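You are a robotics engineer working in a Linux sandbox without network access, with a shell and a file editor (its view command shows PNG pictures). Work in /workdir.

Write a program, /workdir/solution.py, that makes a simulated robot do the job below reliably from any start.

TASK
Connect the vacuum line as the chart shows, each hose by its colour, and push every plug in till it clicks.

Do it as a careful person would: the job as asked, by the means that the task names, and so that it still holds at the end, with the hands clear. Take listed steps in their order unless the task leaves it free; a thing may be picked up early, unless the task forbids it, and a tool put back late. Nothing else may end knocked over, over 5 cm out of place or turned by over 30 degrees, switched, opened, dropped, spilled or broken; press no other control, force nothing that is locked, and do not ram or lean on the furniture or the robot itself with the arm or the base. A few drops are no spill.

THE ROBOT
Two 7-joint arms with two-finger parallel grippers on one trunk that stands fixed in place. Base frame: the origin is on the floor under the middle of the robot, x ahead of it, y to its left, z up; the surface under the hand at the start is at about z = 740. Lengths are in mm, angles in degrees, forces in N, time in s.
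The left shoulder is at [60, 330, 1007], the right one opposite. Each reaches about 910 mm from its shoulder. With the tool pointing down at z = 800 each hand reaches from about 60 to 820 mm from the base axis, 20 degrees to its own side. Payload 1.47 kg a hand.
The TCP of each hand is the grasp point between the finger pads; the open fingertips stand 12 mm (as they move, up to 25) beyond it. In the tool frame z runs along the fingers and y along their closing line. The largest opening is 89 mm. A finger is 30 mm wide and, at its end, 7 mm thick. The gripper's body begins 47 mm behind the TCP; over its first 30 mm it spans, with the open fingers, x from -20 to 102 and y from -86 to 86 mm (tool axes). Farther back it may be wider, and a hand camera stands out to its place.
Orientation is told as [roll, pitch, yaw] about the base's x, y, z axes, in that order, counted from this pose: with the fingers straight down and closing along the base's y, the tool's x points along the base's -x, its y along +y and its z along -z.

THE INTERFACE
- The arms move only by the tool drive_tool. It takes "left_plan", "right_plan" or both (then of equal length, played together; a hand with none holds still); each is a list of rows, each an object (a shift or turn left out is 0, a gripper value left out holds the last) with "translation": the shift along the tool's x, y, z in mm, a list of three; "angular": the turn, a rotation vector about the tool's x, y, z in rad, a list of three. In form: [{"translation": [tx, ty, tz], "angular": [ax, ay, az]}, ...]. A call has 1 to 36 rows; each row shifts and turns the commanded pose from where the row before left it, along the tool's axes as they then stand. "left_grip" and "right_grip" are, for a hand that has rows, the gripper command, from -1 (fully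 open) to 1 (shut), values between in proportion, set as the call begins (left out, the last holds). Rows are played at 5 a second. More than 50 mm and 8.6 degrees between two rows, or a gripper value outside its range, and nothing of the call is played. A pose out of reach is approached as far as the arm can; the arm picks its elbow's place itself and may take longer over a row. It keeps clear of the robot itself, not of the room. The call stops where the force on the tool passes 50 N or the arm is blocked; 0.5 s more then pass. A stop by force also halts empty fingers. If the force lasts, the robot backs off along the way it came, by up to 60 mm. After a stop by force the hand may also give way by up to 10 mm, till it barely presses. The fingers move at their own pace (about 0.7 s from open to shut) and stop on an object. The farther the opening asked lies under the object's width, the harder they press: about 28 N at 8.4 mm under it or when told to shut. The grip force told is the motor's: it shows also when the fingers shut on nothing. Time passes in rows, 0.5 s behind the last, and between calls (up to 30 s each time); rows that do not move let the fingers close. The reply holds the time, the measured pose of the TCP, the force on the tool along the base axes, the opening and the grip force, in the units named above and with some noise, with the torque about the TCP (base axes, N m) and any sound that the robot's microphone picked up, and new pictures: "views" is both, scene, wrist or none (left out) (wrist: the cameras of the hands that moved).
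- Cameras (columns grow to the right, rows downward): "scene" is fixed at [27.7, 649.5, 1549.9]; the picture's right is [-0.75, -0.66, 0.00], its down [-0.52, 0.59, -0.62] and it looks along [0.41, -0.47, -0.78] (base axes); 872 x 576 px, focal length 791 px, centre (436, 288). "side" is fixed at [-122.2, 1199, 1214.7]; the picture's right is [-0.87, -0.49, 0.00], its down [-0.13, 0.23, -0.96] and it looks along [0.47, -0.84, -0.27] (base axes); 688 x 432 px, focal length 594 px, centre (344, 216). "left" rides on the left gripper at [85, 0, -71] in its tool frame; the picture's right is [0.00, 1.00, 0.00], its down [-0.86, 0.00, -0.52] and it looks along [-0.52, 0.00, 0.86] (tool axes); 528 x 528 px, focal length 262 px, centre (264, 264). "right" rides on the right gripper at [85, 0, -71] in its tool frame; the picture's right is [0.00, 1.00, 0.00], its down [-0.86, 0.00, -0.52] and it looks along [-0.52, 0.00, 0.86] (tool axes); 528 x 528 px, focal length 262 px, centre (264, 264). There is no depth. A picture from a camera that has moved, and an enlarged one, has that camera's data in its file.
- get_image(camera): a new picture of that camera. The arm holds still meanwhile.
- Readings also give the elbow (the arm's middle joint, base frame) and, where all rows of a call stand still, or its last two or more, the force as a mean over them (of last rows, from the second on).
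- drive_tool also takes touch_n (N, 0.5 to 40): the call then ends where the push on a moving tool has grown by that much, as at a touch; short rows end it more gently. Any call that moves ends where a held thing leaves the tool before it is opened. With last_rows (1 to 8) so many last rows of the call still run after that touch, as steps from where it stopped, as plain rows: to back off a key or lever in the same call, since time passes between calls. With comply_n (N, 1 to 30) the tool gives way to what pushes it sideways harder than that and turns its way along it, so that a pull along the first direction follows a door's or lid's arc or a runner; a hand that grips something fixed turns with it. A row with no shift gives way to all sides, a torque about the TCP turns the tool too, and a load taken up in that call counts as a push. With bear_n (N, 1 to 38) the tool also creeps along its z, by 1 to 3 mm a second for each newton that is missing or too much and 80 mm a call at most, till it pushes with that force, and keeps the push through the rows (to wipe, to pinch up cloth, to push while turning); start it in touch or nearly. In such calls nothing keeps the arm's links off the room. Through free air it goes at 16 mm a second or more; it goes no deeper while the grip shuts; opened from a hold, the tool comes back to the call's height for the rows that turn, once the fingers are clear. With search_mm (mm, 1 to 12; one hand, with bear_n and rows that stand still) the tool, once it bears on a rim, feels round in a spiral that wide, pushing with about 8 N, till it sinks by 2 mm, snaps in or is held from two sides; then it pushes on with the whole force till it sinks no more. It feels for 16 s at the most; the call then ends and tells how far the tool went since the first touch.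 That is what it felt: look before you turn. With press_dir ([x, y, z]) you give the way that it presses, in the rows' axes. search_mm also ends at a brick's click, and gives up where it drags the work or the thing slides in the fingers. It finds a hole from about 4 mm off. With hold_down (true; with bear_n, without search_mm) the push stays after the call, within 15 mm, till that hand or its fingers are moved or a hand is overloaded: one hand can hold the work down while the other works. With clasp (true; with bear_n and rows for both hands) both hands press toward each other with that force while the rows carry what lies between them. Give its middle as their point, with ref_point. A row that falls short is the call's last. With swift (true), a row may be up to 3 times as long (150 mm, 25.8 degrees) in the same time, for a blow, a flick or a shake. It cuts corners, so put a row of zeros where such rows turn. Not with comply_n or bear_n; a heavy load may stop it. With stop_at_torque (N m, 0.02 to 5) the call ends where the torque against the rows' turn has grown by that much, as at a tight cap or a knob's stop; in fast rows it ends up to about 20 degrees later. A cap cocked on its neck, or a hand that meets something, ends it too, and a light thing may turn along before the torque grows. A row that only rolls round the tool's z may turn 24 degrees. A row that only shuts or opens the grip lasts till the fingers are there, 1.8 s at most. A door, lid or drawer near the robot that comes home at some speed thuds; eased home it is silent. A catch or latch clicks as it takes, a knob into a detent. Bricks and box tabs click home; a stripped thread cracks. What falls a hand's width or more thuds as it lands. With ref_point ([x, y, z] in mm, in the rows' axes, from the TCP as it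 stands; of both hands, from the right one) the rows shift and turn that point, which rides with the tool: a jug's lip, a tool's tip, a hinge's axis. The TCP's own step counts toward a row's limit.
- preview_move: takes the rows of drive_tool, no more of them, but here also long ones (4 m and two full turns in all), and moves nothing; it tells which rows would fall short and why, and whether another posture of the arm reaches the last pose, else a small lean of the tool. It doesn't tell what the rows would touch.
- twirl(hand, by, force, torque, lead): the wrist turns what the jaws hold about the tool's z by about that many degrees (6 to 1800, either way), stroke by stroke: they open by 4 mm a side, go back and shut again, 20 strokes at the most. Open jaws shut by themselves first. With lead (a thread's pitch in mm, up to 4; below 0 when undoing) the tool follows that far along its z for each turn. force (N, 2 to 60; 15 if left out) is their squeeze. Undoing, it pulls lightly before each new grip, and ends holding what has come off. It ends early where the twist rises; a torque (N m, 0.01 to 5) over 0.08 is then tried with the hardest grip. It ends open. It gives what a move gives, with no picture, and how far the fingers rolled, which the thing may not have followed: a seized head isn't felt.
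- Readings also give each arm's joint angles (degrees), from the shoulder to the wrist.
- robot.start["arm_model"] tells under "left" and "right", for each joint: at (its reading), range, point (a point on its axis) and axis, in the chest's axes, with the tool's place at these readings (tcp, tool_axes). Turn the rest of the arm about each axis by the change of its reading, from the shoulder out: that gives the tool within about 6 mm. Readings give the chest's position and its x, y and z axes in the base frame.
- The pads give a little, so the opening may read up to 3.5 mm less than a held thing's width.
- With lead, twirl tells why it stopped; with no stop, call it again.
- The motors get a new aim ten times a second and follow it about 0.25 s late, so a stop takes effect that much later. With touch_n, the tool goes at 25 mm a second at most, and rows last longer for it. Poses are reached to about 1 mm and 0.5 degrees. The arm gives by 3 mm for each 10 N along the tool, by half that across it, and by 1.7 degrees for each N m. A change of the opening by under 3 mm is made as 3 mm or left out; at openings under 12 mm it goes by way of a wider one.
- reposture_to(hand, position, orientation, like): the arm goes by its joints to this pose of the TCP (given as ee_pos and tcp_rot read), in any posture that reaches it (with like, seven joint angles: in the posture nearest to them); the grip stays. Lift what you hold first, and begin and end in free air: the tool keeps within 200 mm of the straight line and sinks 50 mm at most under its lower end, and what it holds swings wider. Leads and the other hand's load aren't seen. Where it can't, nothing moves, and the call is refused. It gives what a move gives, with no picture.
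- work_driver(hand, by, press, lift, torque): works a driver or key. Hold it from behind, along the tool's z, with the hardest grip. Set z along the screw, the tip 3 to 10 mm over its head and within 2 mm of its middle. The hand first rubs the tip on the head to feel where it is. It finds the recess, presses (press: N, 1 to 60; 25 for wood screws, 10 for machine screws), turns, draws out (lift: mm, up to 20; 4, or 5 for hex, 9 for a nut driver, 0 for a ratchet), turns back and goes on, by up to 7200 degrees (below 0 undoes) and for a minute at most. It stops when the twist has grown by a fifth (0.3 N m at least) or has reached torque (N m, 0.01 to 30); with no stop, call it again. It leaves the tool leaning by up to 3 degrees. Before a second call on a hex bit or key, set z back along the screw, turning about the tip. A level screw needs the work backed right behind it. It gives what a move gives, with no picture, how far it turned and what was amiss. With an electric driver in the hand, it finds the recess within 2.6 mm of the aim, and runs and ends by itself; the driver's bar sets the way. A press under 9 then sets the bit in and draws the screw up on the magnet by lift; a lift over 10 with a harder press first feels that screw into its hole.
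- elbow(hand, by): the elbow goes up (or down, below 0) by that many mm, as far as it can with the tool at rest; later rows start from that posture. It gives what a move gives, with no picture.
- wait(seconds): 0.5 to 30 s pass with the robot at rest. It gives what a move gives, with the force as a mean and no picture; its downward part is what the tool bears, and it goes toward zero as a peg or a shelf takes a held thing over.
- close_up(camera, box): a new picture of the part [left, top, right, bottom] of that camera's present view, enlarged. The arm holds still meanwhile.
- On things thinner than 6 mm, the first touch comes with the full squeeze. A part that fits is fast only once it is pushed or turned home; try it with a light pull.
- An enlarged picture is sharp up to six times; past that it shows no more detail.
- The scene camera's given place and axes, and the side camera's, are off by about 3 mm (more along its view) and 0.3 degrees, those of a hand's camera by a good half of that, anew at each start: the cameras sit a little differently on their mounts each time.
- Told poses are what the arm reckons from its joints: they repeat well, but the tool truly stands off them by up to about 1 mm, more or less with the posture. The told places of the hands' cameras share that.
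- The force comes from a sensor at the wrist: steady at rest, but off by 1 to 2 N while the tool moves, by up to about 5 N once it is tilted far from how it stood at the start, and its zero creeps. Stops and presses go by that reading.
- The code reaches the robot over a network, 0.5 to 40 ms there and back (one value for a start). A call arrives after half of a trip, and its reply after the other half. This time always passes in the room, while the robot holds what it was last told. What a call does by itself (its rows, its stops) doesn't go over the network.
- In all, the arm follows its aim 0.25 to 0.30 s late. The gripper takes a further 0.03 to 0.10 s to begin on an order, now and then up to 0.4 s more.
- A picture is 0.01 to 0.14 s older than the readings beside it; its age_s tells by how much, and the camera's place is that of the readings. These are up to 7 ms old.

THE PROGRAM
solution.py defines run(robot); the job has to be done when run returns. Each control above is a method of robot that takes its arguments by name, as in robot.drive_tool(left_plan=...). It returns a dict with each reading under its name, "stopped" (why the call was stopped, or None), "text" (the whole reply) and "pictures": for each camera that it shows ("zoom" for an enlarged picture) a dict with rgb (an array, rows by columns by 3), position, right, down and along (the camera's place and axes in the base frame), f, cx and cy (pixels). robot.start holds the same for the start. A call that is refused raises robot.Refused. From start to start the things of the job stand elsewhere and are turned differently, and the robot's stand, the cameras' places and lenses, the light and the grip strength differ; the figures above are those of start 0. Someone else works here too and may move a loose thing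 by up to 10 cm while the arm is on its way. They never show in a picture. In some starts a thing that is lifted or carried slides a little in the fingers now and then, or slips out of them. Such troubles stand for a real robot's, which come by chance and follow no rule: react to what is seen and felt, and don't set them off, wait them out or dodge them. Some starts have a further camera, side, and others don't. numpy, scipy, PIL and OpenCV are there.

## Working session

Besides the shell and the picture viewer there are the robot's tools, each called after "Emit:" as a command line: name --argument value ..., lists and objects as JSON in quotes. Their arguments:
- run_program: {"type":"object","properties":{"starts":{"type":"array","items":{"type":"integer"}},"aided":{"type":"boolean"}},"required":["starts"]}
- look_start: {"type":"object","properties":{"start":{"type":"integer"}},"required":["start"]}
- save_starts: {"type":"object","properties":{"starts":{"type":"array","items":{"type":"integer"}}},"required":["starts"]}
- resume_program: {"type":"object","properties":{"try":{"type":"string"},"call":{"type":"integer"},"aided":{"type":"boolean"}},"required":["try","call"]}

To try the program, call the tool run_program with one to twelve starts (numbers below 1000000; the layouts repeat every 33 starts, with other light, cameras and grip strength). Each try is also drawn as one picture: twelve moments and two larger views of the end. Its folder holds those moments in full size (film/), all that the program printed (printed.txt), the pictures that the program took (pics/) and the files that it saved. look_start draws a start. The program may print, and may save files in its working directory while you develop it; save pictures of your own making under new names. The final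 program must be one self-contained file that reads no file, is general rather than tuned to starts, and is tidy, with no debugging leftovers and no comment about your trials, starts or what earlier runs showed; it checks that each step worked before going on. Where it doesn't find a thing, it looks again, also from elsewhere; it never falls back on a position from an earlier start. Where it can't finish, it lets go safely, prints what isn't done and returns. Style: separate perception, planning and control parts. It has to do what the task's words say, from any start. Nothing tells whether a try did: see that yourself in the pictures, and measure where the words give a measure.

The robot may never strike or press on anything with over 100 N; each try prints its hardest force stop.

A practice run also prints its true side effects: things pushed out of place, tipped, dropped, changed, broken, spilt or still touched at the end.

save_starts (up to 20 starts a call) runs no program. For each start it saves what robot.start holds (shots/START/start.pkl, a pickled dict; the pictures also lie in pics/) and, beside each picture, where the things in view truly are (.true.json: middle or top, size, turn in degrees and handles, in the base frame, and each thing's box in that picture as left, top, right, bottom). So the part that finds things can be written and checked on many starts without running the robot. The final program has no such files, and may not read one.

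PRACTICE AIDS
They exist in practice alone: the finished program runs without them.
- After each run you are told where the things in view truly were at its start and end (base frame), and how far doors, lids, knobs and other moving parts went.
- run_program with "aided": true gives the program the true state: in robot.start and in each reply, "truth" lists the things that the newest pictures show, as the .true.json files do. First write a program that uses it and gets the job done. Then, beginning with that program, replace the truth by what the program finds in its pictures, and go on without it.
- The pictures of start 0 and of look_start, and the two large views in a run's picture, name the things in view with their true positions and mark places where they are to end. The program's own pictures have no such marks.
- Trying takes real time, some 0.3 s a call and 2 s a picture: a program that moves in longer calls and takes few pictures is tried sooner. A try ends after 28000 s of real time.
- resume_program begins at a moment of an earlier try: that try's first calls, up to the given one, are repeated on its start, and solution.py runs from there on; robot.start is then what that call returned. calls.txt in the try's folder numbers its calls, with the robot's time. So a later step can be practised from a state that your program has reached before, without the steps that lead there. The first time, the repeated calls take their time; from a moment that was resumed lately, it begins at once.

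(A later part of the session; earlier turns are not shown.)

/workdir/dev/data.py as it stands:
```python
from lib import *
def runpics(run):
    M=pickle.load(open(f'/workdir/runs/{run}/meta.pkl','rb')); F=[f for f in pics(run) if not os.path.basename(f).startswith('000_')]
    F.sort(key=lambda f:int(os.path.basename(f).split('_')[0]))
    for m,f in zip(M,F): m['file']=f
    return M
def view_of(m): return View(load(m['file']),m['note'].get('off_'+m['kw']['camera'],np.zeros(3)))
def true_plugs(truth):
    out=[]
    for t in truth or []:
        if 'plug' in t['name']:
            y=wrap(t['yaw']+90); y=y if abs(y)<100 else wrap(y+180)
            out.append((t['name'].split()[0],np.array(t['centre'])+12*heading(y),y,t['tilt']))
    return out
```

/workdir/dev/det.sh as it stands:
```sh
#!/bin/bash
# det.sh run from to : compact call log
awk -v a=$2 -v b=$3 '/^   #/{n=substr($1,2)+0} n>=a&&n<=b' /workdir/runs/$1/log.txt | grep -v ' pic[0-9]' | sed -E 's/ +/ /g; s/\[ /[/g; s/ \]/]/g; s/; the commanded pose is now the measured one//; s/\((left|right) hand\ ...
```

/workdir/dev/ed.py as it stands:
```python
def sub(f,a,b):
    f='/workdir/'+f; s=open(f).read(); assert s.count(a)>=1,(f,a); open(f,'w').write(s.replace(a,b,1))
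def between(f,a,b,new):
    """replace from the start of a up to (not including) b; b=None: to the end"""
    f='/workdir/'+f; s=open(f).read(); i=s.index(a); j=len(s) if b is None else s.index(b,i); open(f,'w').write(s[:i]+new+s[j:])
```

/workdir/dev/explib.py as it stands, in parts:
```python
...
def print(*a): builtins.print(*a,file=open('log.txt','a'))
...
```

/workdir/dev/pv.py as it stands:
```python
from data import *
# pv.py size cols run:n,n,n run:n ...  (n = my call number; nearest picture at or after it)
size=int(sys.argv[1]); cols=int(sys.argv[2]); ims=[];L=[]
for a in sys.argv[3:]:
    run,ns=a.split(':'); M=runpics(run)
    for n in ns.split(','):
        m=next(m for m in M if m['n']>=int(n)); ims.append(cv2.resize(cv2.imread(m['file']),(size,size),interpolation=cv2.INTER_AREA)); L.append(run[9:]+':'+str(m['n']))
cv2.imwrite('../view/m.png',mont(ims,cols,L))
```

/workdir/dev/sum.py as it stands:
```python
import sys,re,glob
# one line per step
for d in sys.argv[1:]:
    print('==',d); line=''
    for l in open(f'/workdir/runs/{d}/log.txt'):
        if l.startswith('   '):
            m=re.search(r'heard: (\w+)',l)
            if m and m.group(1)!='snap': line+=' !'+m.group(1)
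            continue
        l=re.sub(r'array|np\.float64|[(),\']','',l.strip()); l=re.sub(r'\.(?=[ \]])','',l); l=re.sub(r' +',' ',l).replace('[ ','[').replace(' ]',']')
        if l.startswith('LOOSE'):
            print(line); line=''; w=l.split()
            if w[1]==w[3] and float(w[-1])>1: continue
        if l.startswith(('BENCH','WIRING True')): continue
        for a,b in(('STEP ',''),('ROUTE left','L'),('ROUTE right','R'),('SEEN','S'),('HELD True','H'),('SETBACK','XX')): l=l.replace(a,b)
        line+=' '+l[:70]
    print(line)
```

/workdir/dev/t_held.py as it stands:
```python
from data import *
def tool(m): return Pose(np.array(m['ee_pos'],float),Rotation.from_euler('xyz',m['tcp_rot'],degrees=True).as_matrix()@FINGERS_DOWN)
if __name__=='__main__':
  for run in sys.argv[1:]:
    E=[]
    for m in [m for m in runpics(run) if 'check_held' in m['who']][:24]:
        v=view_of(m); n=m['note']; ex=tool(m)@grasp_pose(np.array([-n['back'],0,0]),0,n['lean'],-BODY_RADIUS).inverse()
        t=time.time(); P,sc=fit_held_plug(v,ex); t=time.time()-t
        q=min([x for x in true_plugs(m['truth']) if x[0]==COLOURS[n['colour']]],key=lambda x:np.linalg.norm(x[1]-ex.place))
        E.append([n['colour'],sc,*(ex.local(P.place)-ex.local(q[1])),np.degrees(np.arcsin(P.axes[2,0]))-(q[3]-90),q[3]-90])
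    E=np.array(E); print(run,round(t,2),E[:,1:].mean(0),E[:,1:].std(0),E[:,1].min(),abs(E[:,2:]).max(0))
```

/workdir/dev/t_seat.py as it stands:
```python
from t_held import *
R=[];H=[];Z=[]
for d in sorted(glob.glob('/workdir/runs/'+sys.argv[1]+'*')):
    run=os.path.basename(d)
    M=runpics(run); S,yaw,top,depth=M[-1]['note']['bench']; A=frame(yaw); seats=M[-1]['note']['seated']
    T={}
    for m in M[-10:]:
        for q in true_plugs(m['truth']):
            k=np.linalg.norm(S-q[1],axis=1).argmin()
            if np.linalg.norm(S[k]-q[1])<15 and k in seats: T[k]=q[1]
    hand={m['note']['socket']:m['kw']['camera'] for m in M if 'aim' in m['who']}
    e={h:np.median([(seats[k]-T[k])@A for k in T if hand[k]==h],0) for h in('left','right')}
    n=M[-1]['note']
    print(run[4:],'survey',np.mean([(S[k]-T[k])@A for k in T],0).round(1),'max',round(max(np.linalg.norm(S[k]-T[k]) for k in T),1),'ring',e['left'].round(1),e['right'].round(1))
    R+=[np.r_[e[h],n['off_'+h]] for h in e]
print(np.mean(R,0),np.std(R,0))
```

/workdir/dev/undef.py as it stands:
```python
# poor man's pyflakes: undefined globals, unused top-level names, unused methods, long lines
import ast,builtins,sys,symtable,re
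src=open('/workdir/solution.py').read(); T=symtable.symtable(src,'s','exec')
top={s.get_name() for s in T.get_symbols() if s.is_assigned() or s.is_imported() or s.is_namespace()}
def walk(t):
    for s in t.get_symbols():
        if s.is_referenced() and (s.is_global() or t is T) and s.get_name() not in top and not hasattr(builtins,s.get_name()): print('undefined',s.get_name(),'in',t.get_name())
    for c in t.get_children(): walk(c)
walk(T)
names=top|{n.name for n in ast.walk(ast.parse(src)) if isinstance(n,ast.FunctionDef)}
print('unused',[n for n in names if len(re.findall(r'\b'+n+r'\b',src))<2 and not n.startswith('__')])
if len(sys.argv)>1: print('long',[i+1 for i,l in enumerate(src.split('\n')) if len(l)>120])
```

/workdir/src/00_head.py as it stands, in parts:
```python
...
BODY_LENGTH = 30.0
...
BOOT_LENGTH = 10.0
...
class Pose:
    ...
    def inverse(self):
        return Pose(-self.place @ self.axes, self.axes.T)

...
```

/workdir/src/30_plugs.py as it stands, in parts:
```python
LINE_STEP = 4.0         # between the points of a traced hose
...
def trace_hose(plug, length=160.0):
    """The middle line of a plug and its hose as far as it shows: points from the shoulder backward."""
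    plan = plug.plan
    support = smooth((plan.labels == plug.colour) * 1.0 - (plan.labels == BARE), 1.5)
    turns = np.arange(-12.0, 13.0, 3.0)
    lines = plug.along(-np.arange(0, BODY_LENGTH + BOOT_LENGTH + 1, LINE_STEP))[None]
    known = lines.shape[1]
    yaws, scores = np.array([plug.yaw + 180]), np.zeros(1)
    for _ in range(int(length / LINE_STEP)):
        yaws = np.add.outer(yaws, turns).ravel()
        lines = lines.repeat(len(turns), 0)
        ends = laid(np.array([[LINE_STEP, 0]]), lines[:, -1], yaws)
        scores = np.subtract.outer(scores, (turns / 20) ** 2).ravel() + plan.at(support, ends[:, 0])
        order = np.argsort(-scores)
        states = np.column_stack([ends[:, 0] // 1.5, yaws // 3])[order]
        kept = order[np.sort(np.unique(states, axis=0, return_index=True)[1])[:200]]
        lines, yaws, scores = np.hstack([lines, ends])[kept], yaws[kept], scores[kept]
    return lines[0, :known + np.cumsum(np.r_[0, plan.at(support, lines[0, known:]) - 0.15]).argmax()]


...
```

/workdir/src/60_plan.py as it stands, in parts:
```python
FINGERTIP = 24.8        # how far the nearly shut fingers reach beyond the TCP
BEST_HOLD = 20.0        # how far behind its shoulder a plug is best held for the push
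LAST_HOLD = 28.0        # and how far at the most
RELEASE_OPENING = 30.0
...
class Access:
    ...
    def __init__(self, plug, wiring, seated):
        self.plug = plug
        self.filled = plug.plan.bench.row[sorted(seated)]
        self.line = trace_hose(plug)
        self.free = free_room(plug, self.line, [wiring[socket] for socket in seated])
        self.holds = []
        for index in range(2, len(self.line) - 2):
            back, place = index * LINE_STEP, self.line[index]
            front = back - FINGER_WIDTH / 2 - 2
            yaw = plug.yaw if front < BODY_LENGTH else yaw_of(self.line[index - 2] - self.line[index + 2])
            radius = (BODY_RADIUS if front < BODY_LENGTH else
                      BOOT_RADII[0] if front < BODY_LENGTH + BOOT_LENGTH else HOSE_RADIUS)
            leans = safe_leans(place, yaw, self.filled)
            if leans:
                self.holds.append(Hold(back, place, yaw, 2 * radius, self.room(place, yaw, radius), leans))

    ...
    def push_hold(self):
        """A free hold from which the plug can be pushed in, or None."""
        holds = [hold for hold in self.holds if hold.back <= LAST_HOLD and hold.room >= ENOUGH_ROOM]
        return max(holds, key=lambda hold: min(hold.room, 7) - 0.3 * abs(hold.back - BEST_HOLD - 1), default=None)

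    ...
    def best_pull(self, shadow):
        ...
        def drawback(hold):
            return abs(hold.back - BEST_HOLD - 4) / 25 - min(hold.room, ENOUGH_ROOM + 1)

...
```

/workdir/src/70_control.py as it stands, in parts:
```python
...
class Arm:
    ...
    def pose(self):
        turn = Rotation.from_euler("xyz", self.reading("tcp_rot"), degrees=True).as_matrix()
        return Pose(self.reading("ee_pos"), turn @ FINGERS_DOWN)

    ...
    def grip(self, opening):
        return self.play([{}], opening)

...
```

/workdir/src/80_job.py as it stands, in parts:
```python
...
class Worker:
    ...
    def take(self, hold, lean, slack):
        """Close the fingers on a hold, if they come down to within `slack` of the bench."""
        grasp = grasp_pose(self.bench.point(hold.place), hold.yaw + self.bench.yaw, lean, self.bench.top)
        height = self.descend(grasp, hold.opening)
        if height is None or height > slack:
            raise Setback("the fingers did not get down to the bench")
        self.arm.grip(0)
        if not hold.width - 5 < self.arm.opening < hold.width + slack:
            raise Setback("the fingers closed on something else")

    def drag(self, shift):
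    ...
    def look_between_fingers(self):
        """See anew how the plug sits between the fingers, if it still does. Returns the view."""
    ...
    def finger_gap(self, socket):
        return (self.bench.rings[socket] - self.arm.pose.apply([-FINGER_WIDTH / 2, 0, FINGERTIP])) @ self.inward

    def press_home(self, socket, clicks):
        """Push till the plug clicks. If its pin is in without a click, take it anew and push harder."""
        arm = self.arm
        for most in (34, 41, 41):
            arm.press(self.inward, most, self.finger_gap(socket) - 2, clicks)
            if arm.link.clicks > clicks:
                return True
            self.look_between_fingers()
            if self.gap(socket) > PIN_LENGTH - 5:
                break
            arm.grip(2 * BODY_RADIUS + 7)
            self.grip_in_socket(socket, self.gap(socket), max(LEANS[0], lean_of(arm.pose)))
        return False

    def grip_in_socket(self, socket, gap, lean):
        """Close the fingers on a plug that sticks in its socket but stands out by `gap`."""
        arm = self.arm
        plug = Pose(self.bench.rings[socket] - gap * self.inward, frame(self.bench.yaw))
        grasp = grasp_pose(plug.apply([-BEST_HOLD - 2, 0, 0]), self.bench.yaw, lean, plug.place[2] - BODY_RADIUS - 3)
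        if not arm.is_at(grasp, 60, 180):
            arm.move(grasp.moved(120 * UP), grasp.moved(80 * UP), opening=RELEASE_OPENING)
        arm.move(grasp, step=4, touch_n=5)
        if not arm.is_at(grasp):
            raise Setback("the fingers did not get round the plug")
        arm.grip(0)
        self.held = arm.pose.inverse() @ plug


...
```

Emit:
run_program --starts '[34,39,37,40,44,45]' --aided true

```text
start 34: the program ran to its end; ended at 577 s after 366 calls; force stops 0; side effects: none; picture: runs/012_start34/film.png
truly, at the start (base frame, mm): black hose middle [339.0, 289.0, 739.0]; black hose plug middle [438.0, 377.0, 743.0], turned -74.0 degrees; black hose plug middle [470.0, 265.0, 743.0], turned -74.0 degrees; white hose middle [291.0, 75.0, 740.0]; white hose plug middle [381.0, 179.0, 743.0], turned -62.0 degrees; white hose plug middle [410.0, 85.0, 744.0], turned -55.0 degrees; red hose middle [326.0, -25.0, 741.0]; red hose plug middle [451.0, -12.0, 743.0], turned -110.0 degrees; red hose plug middle [431.0, -102.0, 743.0], turned -102.0 degrees; green hose middle [336.0, -222.0, 739.0]; green hose plug middle [459.0, -172.0, 743.0], turned -94.0 degrees; green hose plug middle [451.0, -288.0, 743.0], turned -94.0 degrees; blue hose middle [322.0, -454.0, 739.0]; blue hose plug middle [420.0, -365.0, 743.0], turned -74.0 degrees; blue hose plug middle [452.0, -476.0, 743.0], turned -74.0 degrees
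truly, at the end (base frame, mm): black hose middle [383.0, 259.0, 756.0]; black hose plug middle [500.0, 317.0, 775.0], turned -89.0 degrees; black hose plug middle [501.0, 204.0, 775.0], turned -89.0 degrees; white hose middle [394.0, 51.0, 755.0]; white hose plug middle [502.0, 158.0, 775.0], turned -89.0 degrees; white hose plug middle [504.0, -54.0, 775.0], turned -89.0 degrees; red hose middle [392.0, -46.0, 759.0]; red hose plug middle [503.0, 56.0, 775.0], turned -89.0 degrees; red hose plug middle [505.0, -146.0, 775.0], turned -89.0 degrees; green hose middle [395.0, -203.0, 755.0]; green hose plug middle [505.0, -101.0, 775.0], turned -89.0 degrees; green hose plug middle [507.0, -303.0, 775.0], turned -90.0 degrees; blue hose middle [401.0, -314.0, 760.0]; blue hose plug middle [506.0, -192.0, 775.0], turned -89.0 degrees; blue hose plug middle [508.0, -433.0, 775.0], turned -90.0 degrees

start 39: the program ran to its end; ended at 651 s after 451 calls; force stops 0; side effects: none; picture: runs/012_start39/film.png
truly, at the start (base frame, mm): black hose middle [334.0, 238.0, 739.0]; black hose plug middle [467.0, 254.0, 741.0], turned -108.0 degrees; black hose plug middle [428.0, 148.0, 741.0], turned -107.0 degrees; white hose middle [306.0, 162.0, 737.0]; white hose plug middle [433.0, 206.0, 741.0], turned -98.0 degrees; white hose plug middle [415.0, 91.0, 741.0], turned -96.0 degrees; red hose middle [297.0, -103.0, 737.0]; red hose plug middle [427.0, -55.0, 741.0], turned -94.0 degrees; red hose plug middle [402.0, -180.0, 741.0], turned -98.0 degrees; green hose middle [383.0, -216.0, 737.0]; green hose plug middle [487.0, -139.0, 741.0], turned -81.0 degrees; green hose plug middle [514.0, -252.0, 741.0], turned -80.0 degrees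; blue hose middle [388.0, -236.0, 745.0]; blue hose plug middle [519.0, -198.0, 743.0], turned -98.0 degrees; blue hose plug middle [493.0, -309.0, 741.0], turned -97.0 degrees
truly, at the end (base frame, mm): black hose middle [394.0, 298.0, 753.0]; black hose plug middle [509.0, 358.0, 772.0], turned -88.0 degrees; black hose plug middle [513.0, 246.0, 772.0], turned -88.0 degrees; white hose middle [409.0, 90.0, 753.0]; white hose plug middle [515.0, 200.0, 772.0], turned -88.0 degrees; white hose plug middle [522.0, -12.0, 772.0], turned -89.0 degrees; red hose middle [411.0, -7.0, 757.0]; red hose plug middle [518.0, 98.0, 772.0], turned -88.0 degrees; red hose plug middle [526.0, -105.0, 773.0], turned -88.0 degrees; green hose middle [417.0, -163.0, 753.0]; green hose plug middle [524.0, -59.0, 772.0], turned -88.0 degrees; green hose plug middle [531.0, -261.0, 772.0], turned -88.0 degrees; blue hose middle [426.0, -275.0, 757.0]; blue hose plug middle [527.0, -151.0, 773.0], turned -87.0 degrees; blue hose plug middle [536.0, -391.0, 773.0], turned -88.0 degrees

start 37: the program ran to its end; ended at 552 s after 379 calls; force stops 0; side effects: none; picture: runs/012_start37/film.png
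truly, at the start (base frame, mm): black hose middle [257.0, 321.0, 738.0]; black hose plug middle [304.0, 445.0, 742.0], turned -47.0 degrees; black hose plug middle [384.0, 361.0, 742.0], turned -47.0 degrees; white hose middle [329.0, 215.0, 738.0]; white hose plug middle [433.0, 295.0, 742.0], turned -78.0 degrees; white hose plug middle [458.0, 182.0, 742.0], turned -80.0 degrees; red hose middle [317.0, 83.0, 738.0]; red hose plug middle [441.0, 134.0, 742.0], turned -92.0 degrees; red hose plug middle [431.0, 18.0, 742.0], turned -95.0 degrees; green hose middle [322.0, -84.0, 740.0]; green hose plug middle [450.0, -50.0, 742.0], turned -102.0 degrees; green hose plug middle [427.0, -171.0, 743.0], turned -105.0 degrees; blue hose middle [391.0, -192.0, 738.0]; blue hose plug middle [507.0, -131.0, 742.0], turned -90.0 degrees; blue hose plug middle [512.0, -247.0, 742.0], turned -88.0 degrees
truly, at the end (base frame, mm): black hose middle [372.0, 381.0, 755.0]; black hose plug middle [485.0, 447.0, 774.0], turned -86.0 degrees; black hose plug middle [494.0, 335.0, 774.0], turned -85.0 degrees; white hose middle [396.0, 174.0, 758.0]; white hose plug middle [497.0, 289.0, 774.0], turned -85.0 degrees; white hose plug middle [514.0, 77.0, 774.0], turned -86.0 degrees; red hose middle [403.0, 78.0, 755.0]; red hose plug middle [505.0, 187.0, 774.0], turned -85.0 degrees; red hose plug middle [521.0, -15.0, 774.0], turned -86.0 degrees; green hose middle [414.0, -79.0, 758.0]; green hose plug middle [517.0, 31.0, 774.0], turned -85.0 degrees; green hose plug middle [533.0, -171.0, 774.0], turned -86.0 degrees; blue hose middle [429.0, -189.0, 755.0]; blue hose plug middle [524.0, -61.0, 774.0], turned -86.0 degrees; blue hose plug middle [543.0, -301.0, 774.0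], turned -86.0 degrees

start 40: the program ran to its end; ended at 515 s after 344 calls; force stops 0; side effects: none; picture: runs/012_start40/film.png
truly, at the start (base frame, mm): black hose middle [245.0, 376.0, 751.0]; black hose plug middle [358.0, 445.0, 755.0], turned -84.0 degrees; black hose plug middle [370.0, 330.0, 755.0], turned -84.0 degrees; white hose middle [268.0, 194.0, 751.0]; white hose plug middle [374.0, 274.0, 755.0], turned -79.0 degrees; white hose plug middle [396.0, 160.0, 755.0], turned -79.0 degrees; red hose middle [346.0, 43.0, 751.0]; red hose plug middle [459.0, 113.0, 755.0], turned -84.0 degrees; red hose plug middle [471.0, -2.0, 755.0], turned -84.0 degrees; green hose middle [265.0, -65.0, 751.0]; green hose plug middle [327.0, 50.0, 755.0], turned -55.0 degrees; green hose plug middle [397.0, -43.0, 755.0], turned -56.0 degrees; blue hose middle [248.0, -129.0, 753.0]; blue hose plug middle [374.0, -124.0, 755.0], turned -117.0 degrees; blue hose plug middle [336.0, -237.0, 755.0], turned -118.0 degrees
truly, at the end (base frame, mm): black hose middle [365.0, 380.0, 767.0]; black hose plug middle [478.0, 443.0, 787.0], turned -86.0 degrees; black hose plug middle [485.0, 332.0, 786.0], turned -86.0 degrees; white hose middle [385.0, 173.0, 770.0]; white hose plug middle [488.0, 285.0, 786.0], turned -86.0 degrees; white hose plug middle [501.0, 73.0, 786.0], turned -87.0 degrees; red hose middle [390.0, 75.0, 767.0]; red hose plug middle [494.0, 184.0, 786.0], turned -86.0 degrees; red hose plug middle [507.0, -19.0, 786.0], turned -87.0 degrees; green hose middle [399.0, -80.0, 771.0]; green hose plug middle [504.0, 27.0, 786.0], turned -86.0 degrees; green hose plug middle [517.0, -175.0, 786.0], turned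 -87.0 degrees; blue hose middle [412.0, -191.0, 769.0]; blue hose plug middle [510.0, -65.0, 786.0], turned -86.0 degrees; blue hose plug middle [525.0, -305.0, 786.0], turned -87.0 degrees

start 44: the program ran to its end; ended at 553 s after 345 calls; force stops 0; side effects: none; picture: runs/012_start44/film.png
truly, at the start (base frame, mm): black hose middle [452.0, 196.0, 745.0]; black hose plug middle [557.0, 282.0, 747.0], turned -74.0 degrees; black hose plug middle [578.0, 169.0, 747.0], turned -75.0 degrees; white hose middle [492.0, 219.0, 744.0]; white hose plug middle [624.0, 216.0, 747.0], turned -120.0 degrees; white hose plug middle [557.0, 91.0, 748.0], turned -131.0 degrees; red hose middle [506.0, -113.0, 743.0]; red hose plug middle [634.0, -81.0, 747.0], turned -102.0 degrees; red hose plug middle [610.0, -195.0, 747.0], turned -102.0 degrees; green hose middle [450.0, -95.0, 745.0]; green hose plug middle [550.0, -13.0, 747.0], turned -76.0 degrees; green hose plug middle [580.0, -114.0, 748.0], turned -75.0 degrees; blue hose middle [507.0, -357.0, 743.0]; blue hose plug middle [628.0, -302.0, 747.0], turned -91.0 degrees; blue hose plug middle [625.0, -418.0, 747.0], turned -91.0 degrees
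truly, at the end (base frame, mm): black hose middle [632.0, 290.0, 761.0]; black hose plug middle [753.0, 353.0, 779.0], turned -96.0 degrees; black hose plug middle [740.0, 242.0, 779.0], turned -96.0 degrees; white hose middle [626.0, 127.0, 767.0]; white hose plug middle [735.0, 197.0, 779.0], turned -97.0 degrees; white hose plug middle [712.0, -15.0, 779.0], turned -97.0 degrees; red hose middle [601.0, 6.0, 767.0]; red hose plug middle [724.0, 95.0, 779.0], turned -96.0 degrees; red hose plug middle [702.0, -107.0, 779.0], turned -97.0 degrees; green hose middle [586.0, -150.0, 760.0]; green hose plug middle [707.0, -61.0, 779.0], turned -96.0 degrees; green hose plug middle [685.0, -263.0, 779.0], turned -97.0 degrees; blue hose middle [579.0, -261.0, 760.0]; blue hose plug middle [697.0, -153.0, 779.0], turned -96.0 degrees; blue hose plug middle [671.0, -392.0, 779.0], turned -97.0 degrees

start 45: the program ran to its end; ended at 545 s after 353 calls; force stops 0; side effects: none; picture: runs/012_start45/film.png
truly, at the start (base frame, mm): black hose middle [250.0, 409.0, 741.0]; black hose plug middle [375.0, 453.0, 745.0], turned -97.0 degrees; black hose plug middle [361.0, 337.0, 745.0], turned -97.0 degrees; white hose middle [353.0, 84.0, 746.0]; white hose plug middle [441.0, 175.0, 745.0], turned -76.0 degrees; white hose plug middle [492.0, 60.0, 745.0], turned -76.0 degrees; red hose middle [344.0, 88.0, 741.0]; red hose plug middle [481.0, 133.0, 745.0], turned -92.0 degrees; red hose plug middle [444.0, 16.0, 745.0], turned -95.0 degrees; green hose middle [341.0, -98.0, 741.0]; green hose plug middle [463.0, -45.0, 745.0], turned -93.0 degrees; green hose plug middle [457.0, -161.0, 745.0], turned -93.0 degrees; blue hose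 middle [255.0, -278.0, 740.0]; blue hose plug middle [367.0, -207.0, 745.0], turned -84.0 degrees; blue hose plug middle [380.0, -322.0, 745.0], turned -84.0 degrees
truly, at the end (base frame, mm): black hose middle [368.0, 364.0, 758.0]; black hose plug middle [479.0, 432.0, 777.0], turned -84.0 degrees; black hose plug middle [491.0, 321.0, 777.0], turned -84.0 degrees; white hose middle [398.0, 157.0, 761.0]; white hose plug middle [496.0, 275.0, 777.0], turned -84.0 degrees; white hose plug middle [519.0, 63.0, 777.0], turned -84.0 degrees; red hose middle [408.0, 61.0, 759.0]; red hose plug middle [507.0, 173.0, 777.0], turned -84.0 degrees; red hose plug middle [529.0, -28.0, 777.0], turned -84.0 degrees; green hose middle [425.0, -96.0, 758.0]; green hose plug middle [524.0, 17.0, 777.0], turned -83.0 degrees; green hose plug middle [546.0, -184.0, 777.0], turned -84.0 degrees; blue hose middle [443.0, -205.0, 758.0]; blue hose plug middle [534.0, -74.0, 777.0], turned -84.0 degrees; blue hose plug middle [560.0, -314.0, 777.0], turned -84.0 degrees
```

```bash
cd /workdir && python3 dev/brief.py 012 | cut -c1-500
```

```text
start34  #29:8+ #56:0+ #85:2+ #115:1+ #145:9+ #173:4+ #203:3+ #233:5+ #264:7p #281:7+ #308:6p #328:6+
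start37  #29:4+ #60:2+ #88:3+ #119:1+ #149:0+ #177:9+ #204:8gX(the fingers) #239:6+ #268:5+ #301:7g+ #343:8+
start39  #35:9+ #65:0+ #98:4+ #136:2+ #174:3+ #211:5+ #247:7+ #281:1p #306:8+ #341:6g+ #387:1p #412:1+
start40  #29:2+ #58:1+ #87:0+ #113:9+ #142:7+ #175:8+ #206:6+ #239:5+ #271:4+ #302:3+
start44  #30:9+ #59:4+ #91:2+ #120:0+ #149:3+ #182:6+ #210:7+ #237:1g+ #272:8+ #302:5g+
start45  #29:2+ #59:3+ #88:4+ #120:0+ #148:1+ #178:9+ #205:8+ #232:7+ #265:5+ #295:6p #315:6+
```

```bash
cd /workdir; bash dev/det.sh 012_start37 212 239 130 | grep -v reposture; bash dev/det.sh 012_start39 152 168 120 | grep press
```

```text
 held 0.66 [-1.4 0.5 -1.2] 0 err [0.4 0.1 0.1 -0.1]
 #213 l plug_in [431.7 -174.8 765.8] [-0.1 -7.9 -11.6] F [-0.4 -0.1 -0.5] w 16.8 27.7
 #214 l plug_in [431.7 -174.7 816.9] [-0.1 -7.9 -11.6] F [-0.5 -0.3 -0.5] w 16.8 27.7
 #215 l plug_in [509.3 -173.9 815.7] [0.3 -8.1 4.4] F [-0.8 -0.1 -0.6] w 16.8 27.9
 #216 l plug_in [509.5 -173.9 787.3] [0.2 -8.1 4.4] F [-0.6 0.1 -0.6] w 16.8 28.5
 held 0.62 [0.2 -0.4 0.2] 1 err [0.7 0.2 1 0.7]
 ring [-2.9 -0.4 1.4]
 #218 l aim [512 -173.4 795.2] [-0.3 -7.2 4.4] F [-0.8 -0.1 -0.7] w 16.8 27.7
 #219 l insert [524.5 -172.4 794.6] [0 -7.4 4.4] F [-4.8 0.3 0] w 16.8 27.9
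 #220 l press [526 -172.7 794.6] [0.2 -7 4.2] F [-11.4 2.7 2.1] w 16.8 28.0
 #221 l press [526.2 -172.8 794.8] [0.5 -6.7 4.3] F [-5.4 1.2 -0.2] w 16.8 28.0
 held 0.63 [-0.4 0.2 0] -1 err [0.4 -0.4 0.3 0.7]
 #223 l press_home [526.3 -172.8 794.9] [0.5 -6.7 4.4] F [-0.8 -0.3 0] w 23.6 0.1
REGRIP 9.0
 #224 l grip_in_socket [512.3 -171.8 791.4] [-0.2 -8.6 4.5] F [-0.6 -0.3 -0.1] w 23.6 0.1
 #225 l grip_in_socket [512.3 -173.3 791.2] [-0.2 -8.6 4.5] F [-0.5 -0.3 -0.1] w 0.0 22.3
 #226 l press [517.8 -172.7 791.6] [-0.2 -8.6 4.5] F [-0.4 0 -0.1] w 0.0 22.3
 #227 l press [522.3 -171.7 791.8] [-0.2 -8.6 4.5] F [-0.9 0.2 -0.2] w 0.0 22.9
 #228 l press [526.1 -171.5 790.6] [-0.1 -8.4 4.5] F [-3.1 0.1 -0.1] w 0.0 22.2
 #229 l press [526.1 -171.4 790.7] [-0.1 -8.3 4.4] F [-2.4 -1.4 0] w 0.0 22.8
SETBACK no plug shows between the fingers
 #231 l withdraw [526 -171.3 790.7] [-0.2 -8.2 4.5] F [-3 -1.6 -0.1] w 29.6 0.1
 #232 l withdraw [522.5 -171 859.4] [-0.1 -8.3 4.5] F [-0.7 -0.1 -0.5] w 30.0 0.1
 #233 l withdraw [444.7 -177.3 974] [-0.1 -8.3 4.5] F [-0.6 0 -0.4] w 30.0 0.0
 #234 l withdraw [444.5 -176.9 975.6] [-0.2 -8.3 4.5] F [-0.5 0.1 -0.3] w 88.4 0.0
 gap 8 None 0.26
LOOSE 4 of 4 min score 1.36
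STEP 7 #239 red [-85 -56] -28 -> 6 
 #152 l press [492.7 200.7 790.9] [0.1 -8.4 2] F [-9.7 0 4.8] w 16.5 28.2
 #153 l press [497 201 791.2] [-0.1 -8.6 2] F [-6.8 0.1 1.3] w 16.5 27.6
 #154 l press [498.1 201 791.3] [0 -8.2 1.8] F [-15.5 0.4 5.8] w 16.5 27.8
 #155 l press [498.7 200.7 791.2] [0.1 -8.1 2.1] F [-18.6 0 4.4] w 16.5 27.9
 #156 l press [499.2 201 791.2] [-0.1 -8.2 1.8] F [-23 -0.5 4.5] w 16.5 28.1
 #157 l press [499.8 201.2 791.4] [-0.2 -7.9 2] F [-25.4 -0.3 3.2] w 16.5 28.4
 #158 l press [500 201.1 791.2] [0 -8.4 1.9] F [-28.8 -0.9 3.4] w 16.5 27.4
 #159 l press [504 201.2 791.2] [-0.1 -8.3 2] F [-23 -2.6 -1.6] w 16.5 28.1 heard: snap
 #160 l press [504 201 791.2] [0.1 -8.3 2.2] F [-31.8 0.2 5] w 16.5 27.9
 #161 l press [504 201 791.3] [0.1 -8.2 2.2] F [-1.4 -0.7 0.4] w 16.5 28.1
```

```bash
cd /workdir && for r in 37 39 44; do python3 dev/sum.py 012_start$r | grep -E "REGRIP" | cut -c1-190; done; cd dev; python3 t_seat.py 012 | tail -1; cat ../runs/012*/log.txt | grep -E "^(   held|HELD)" | python3 -c "
import sys,re,numpy as np
E=np.array([[float(x) for x in re.findall(r'-?\d+\.?\d*',l)] for l in sys.stdin if 'None' not in l and '[]' not in l])
np.set_printoptions(precision=2,suppress=True,linewidth=150);print(len(E),E.mean(0),E.std(0),E.min(0),E.max(0),sep='\n')"; python3 pv.py 330 4 012_start37:207,237,346 012_start39:284
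```

```text
 6 #204 green [-104 -245] -16 -> 8 L 8 S 1.8 [2 0.6 0.2] 0 89 hold 8.0 6.2 8 out 0.0 REGRIP 9.0 XX no plug shows between the fingers
 9 #301 blue [-19 -199] 17 -> 7 L 8 S 1.8 [2.1 0.6 1.2] 0 90 hold 16.0 8.8 8 out 10.0 HELD 0.71 [-3.5 -0.1 -0] -1 err [-1.2 -0.5 1.1 -0.9] REGRIP 4.8 PUSH True [0.2 -0.1 -0.2]
 9 #341 red [-77 -85] -43 -> 6 R 8 S 1.8 [1.9 1 -7.6] 1 80 hold 12.0 6.0 8 out 0.0 HELD 0.64 [-1.4 0.5 4.7] -11 err [1.6 0.6 -2.6 -1] REGRIP 7.0 PUSH True [2.6 -0.1 0.7]
 7 #237 black [-138 138] -58 -> 1 L 8 S 1.7 [1 -0.1 1.1] 0 90 hold 8.0 5.0 8 out 0.0 REGRIP 7.1 PUSH True [0.7 0.4 -0.5]
 9 #302 green [-142 11] 64 -> 5 L 13 S 1.71 [0.9 -0.2 1.1] 1 90 hold 12.0 7.2 8 out 0.0 REGRIP 5.8 PUSH True [-0.3 -0.2 0.4] END real 614
[-0.05  0.02  0.19 -0.    1.08  0.33] [0.27 0.57 0.45 0.8  0.52 1.76]
127
[ 0.68 -0.36  0.08 -0.25 -0.5   0.33  0.07  0.11 -0.7 ]
[0.08 1.16 0.28 0.6  2.59 0.82 0.56 0.8  0.58]
[  0.44  -3.5   -0.5   -1.4  -14.    -1.5   -1.5   -2.6   -1.9 ]
[0.8 1.8 0.7 4.7 5.  2.5 1.4 2.2 0.9]
```

View /workdir/view/m.png

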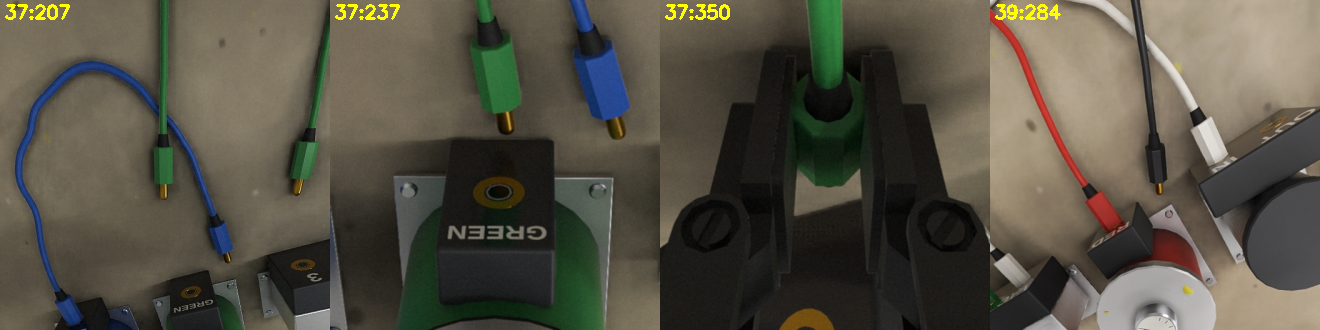

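```bash
cd /workdir/dev && python3 - <<'E'
from ed import *
sub('src/30_plugs.py','np.arange(0, BODY_LENGTH + BOOT_LENGTH + 1, LINE_STEP)','np.arange(LINE_STEP / 2, BODY_LENGTH + BOOT_LENGTH, LINE_STEP)')
P='src/60_plan.py'
sub(P,'back, place = index * LINE_STEP,','back, place = (index + 0.5) * LINE_STEP,')
sub(P,'BEST_HOLD = 20.0','BEST_HOLD = 22.0'); sub(P,'LAST_HOLD = 28.0','LAST_HOLD = 30.0')
sub(P,'0.3 * abs(hold.back - BEST_HOLD - 1)','((hold.back - BEST_HOLD) / 6) ** 2')
sub(P,'abs(hold.back - BEST_HOLD - 4) / 25','abs(hold.back - BEST_HOLD) / 25')
J='src/80_job.py'
sub(J,'[-BEST_HOLD - 2, 0, 0]','[-BEST_HOLD, 0, 0]')
sub(J,'self.finger_gap(socket) - 2,','self.finger_gap(socket) - 0.5,')
sub(J,'''        arm.grip(0)
        self.held = arm.pose.inverse() @ plug
''','''        arm.grip(0)
        self.held = arm.pose.inverse() @ plug
        self.look_between_fingers()
''')
E
cd .. && dev/build.sh dev/hooks.py dev/hooks2.py && python3 dev/undef.py
```

```text
unused []
```

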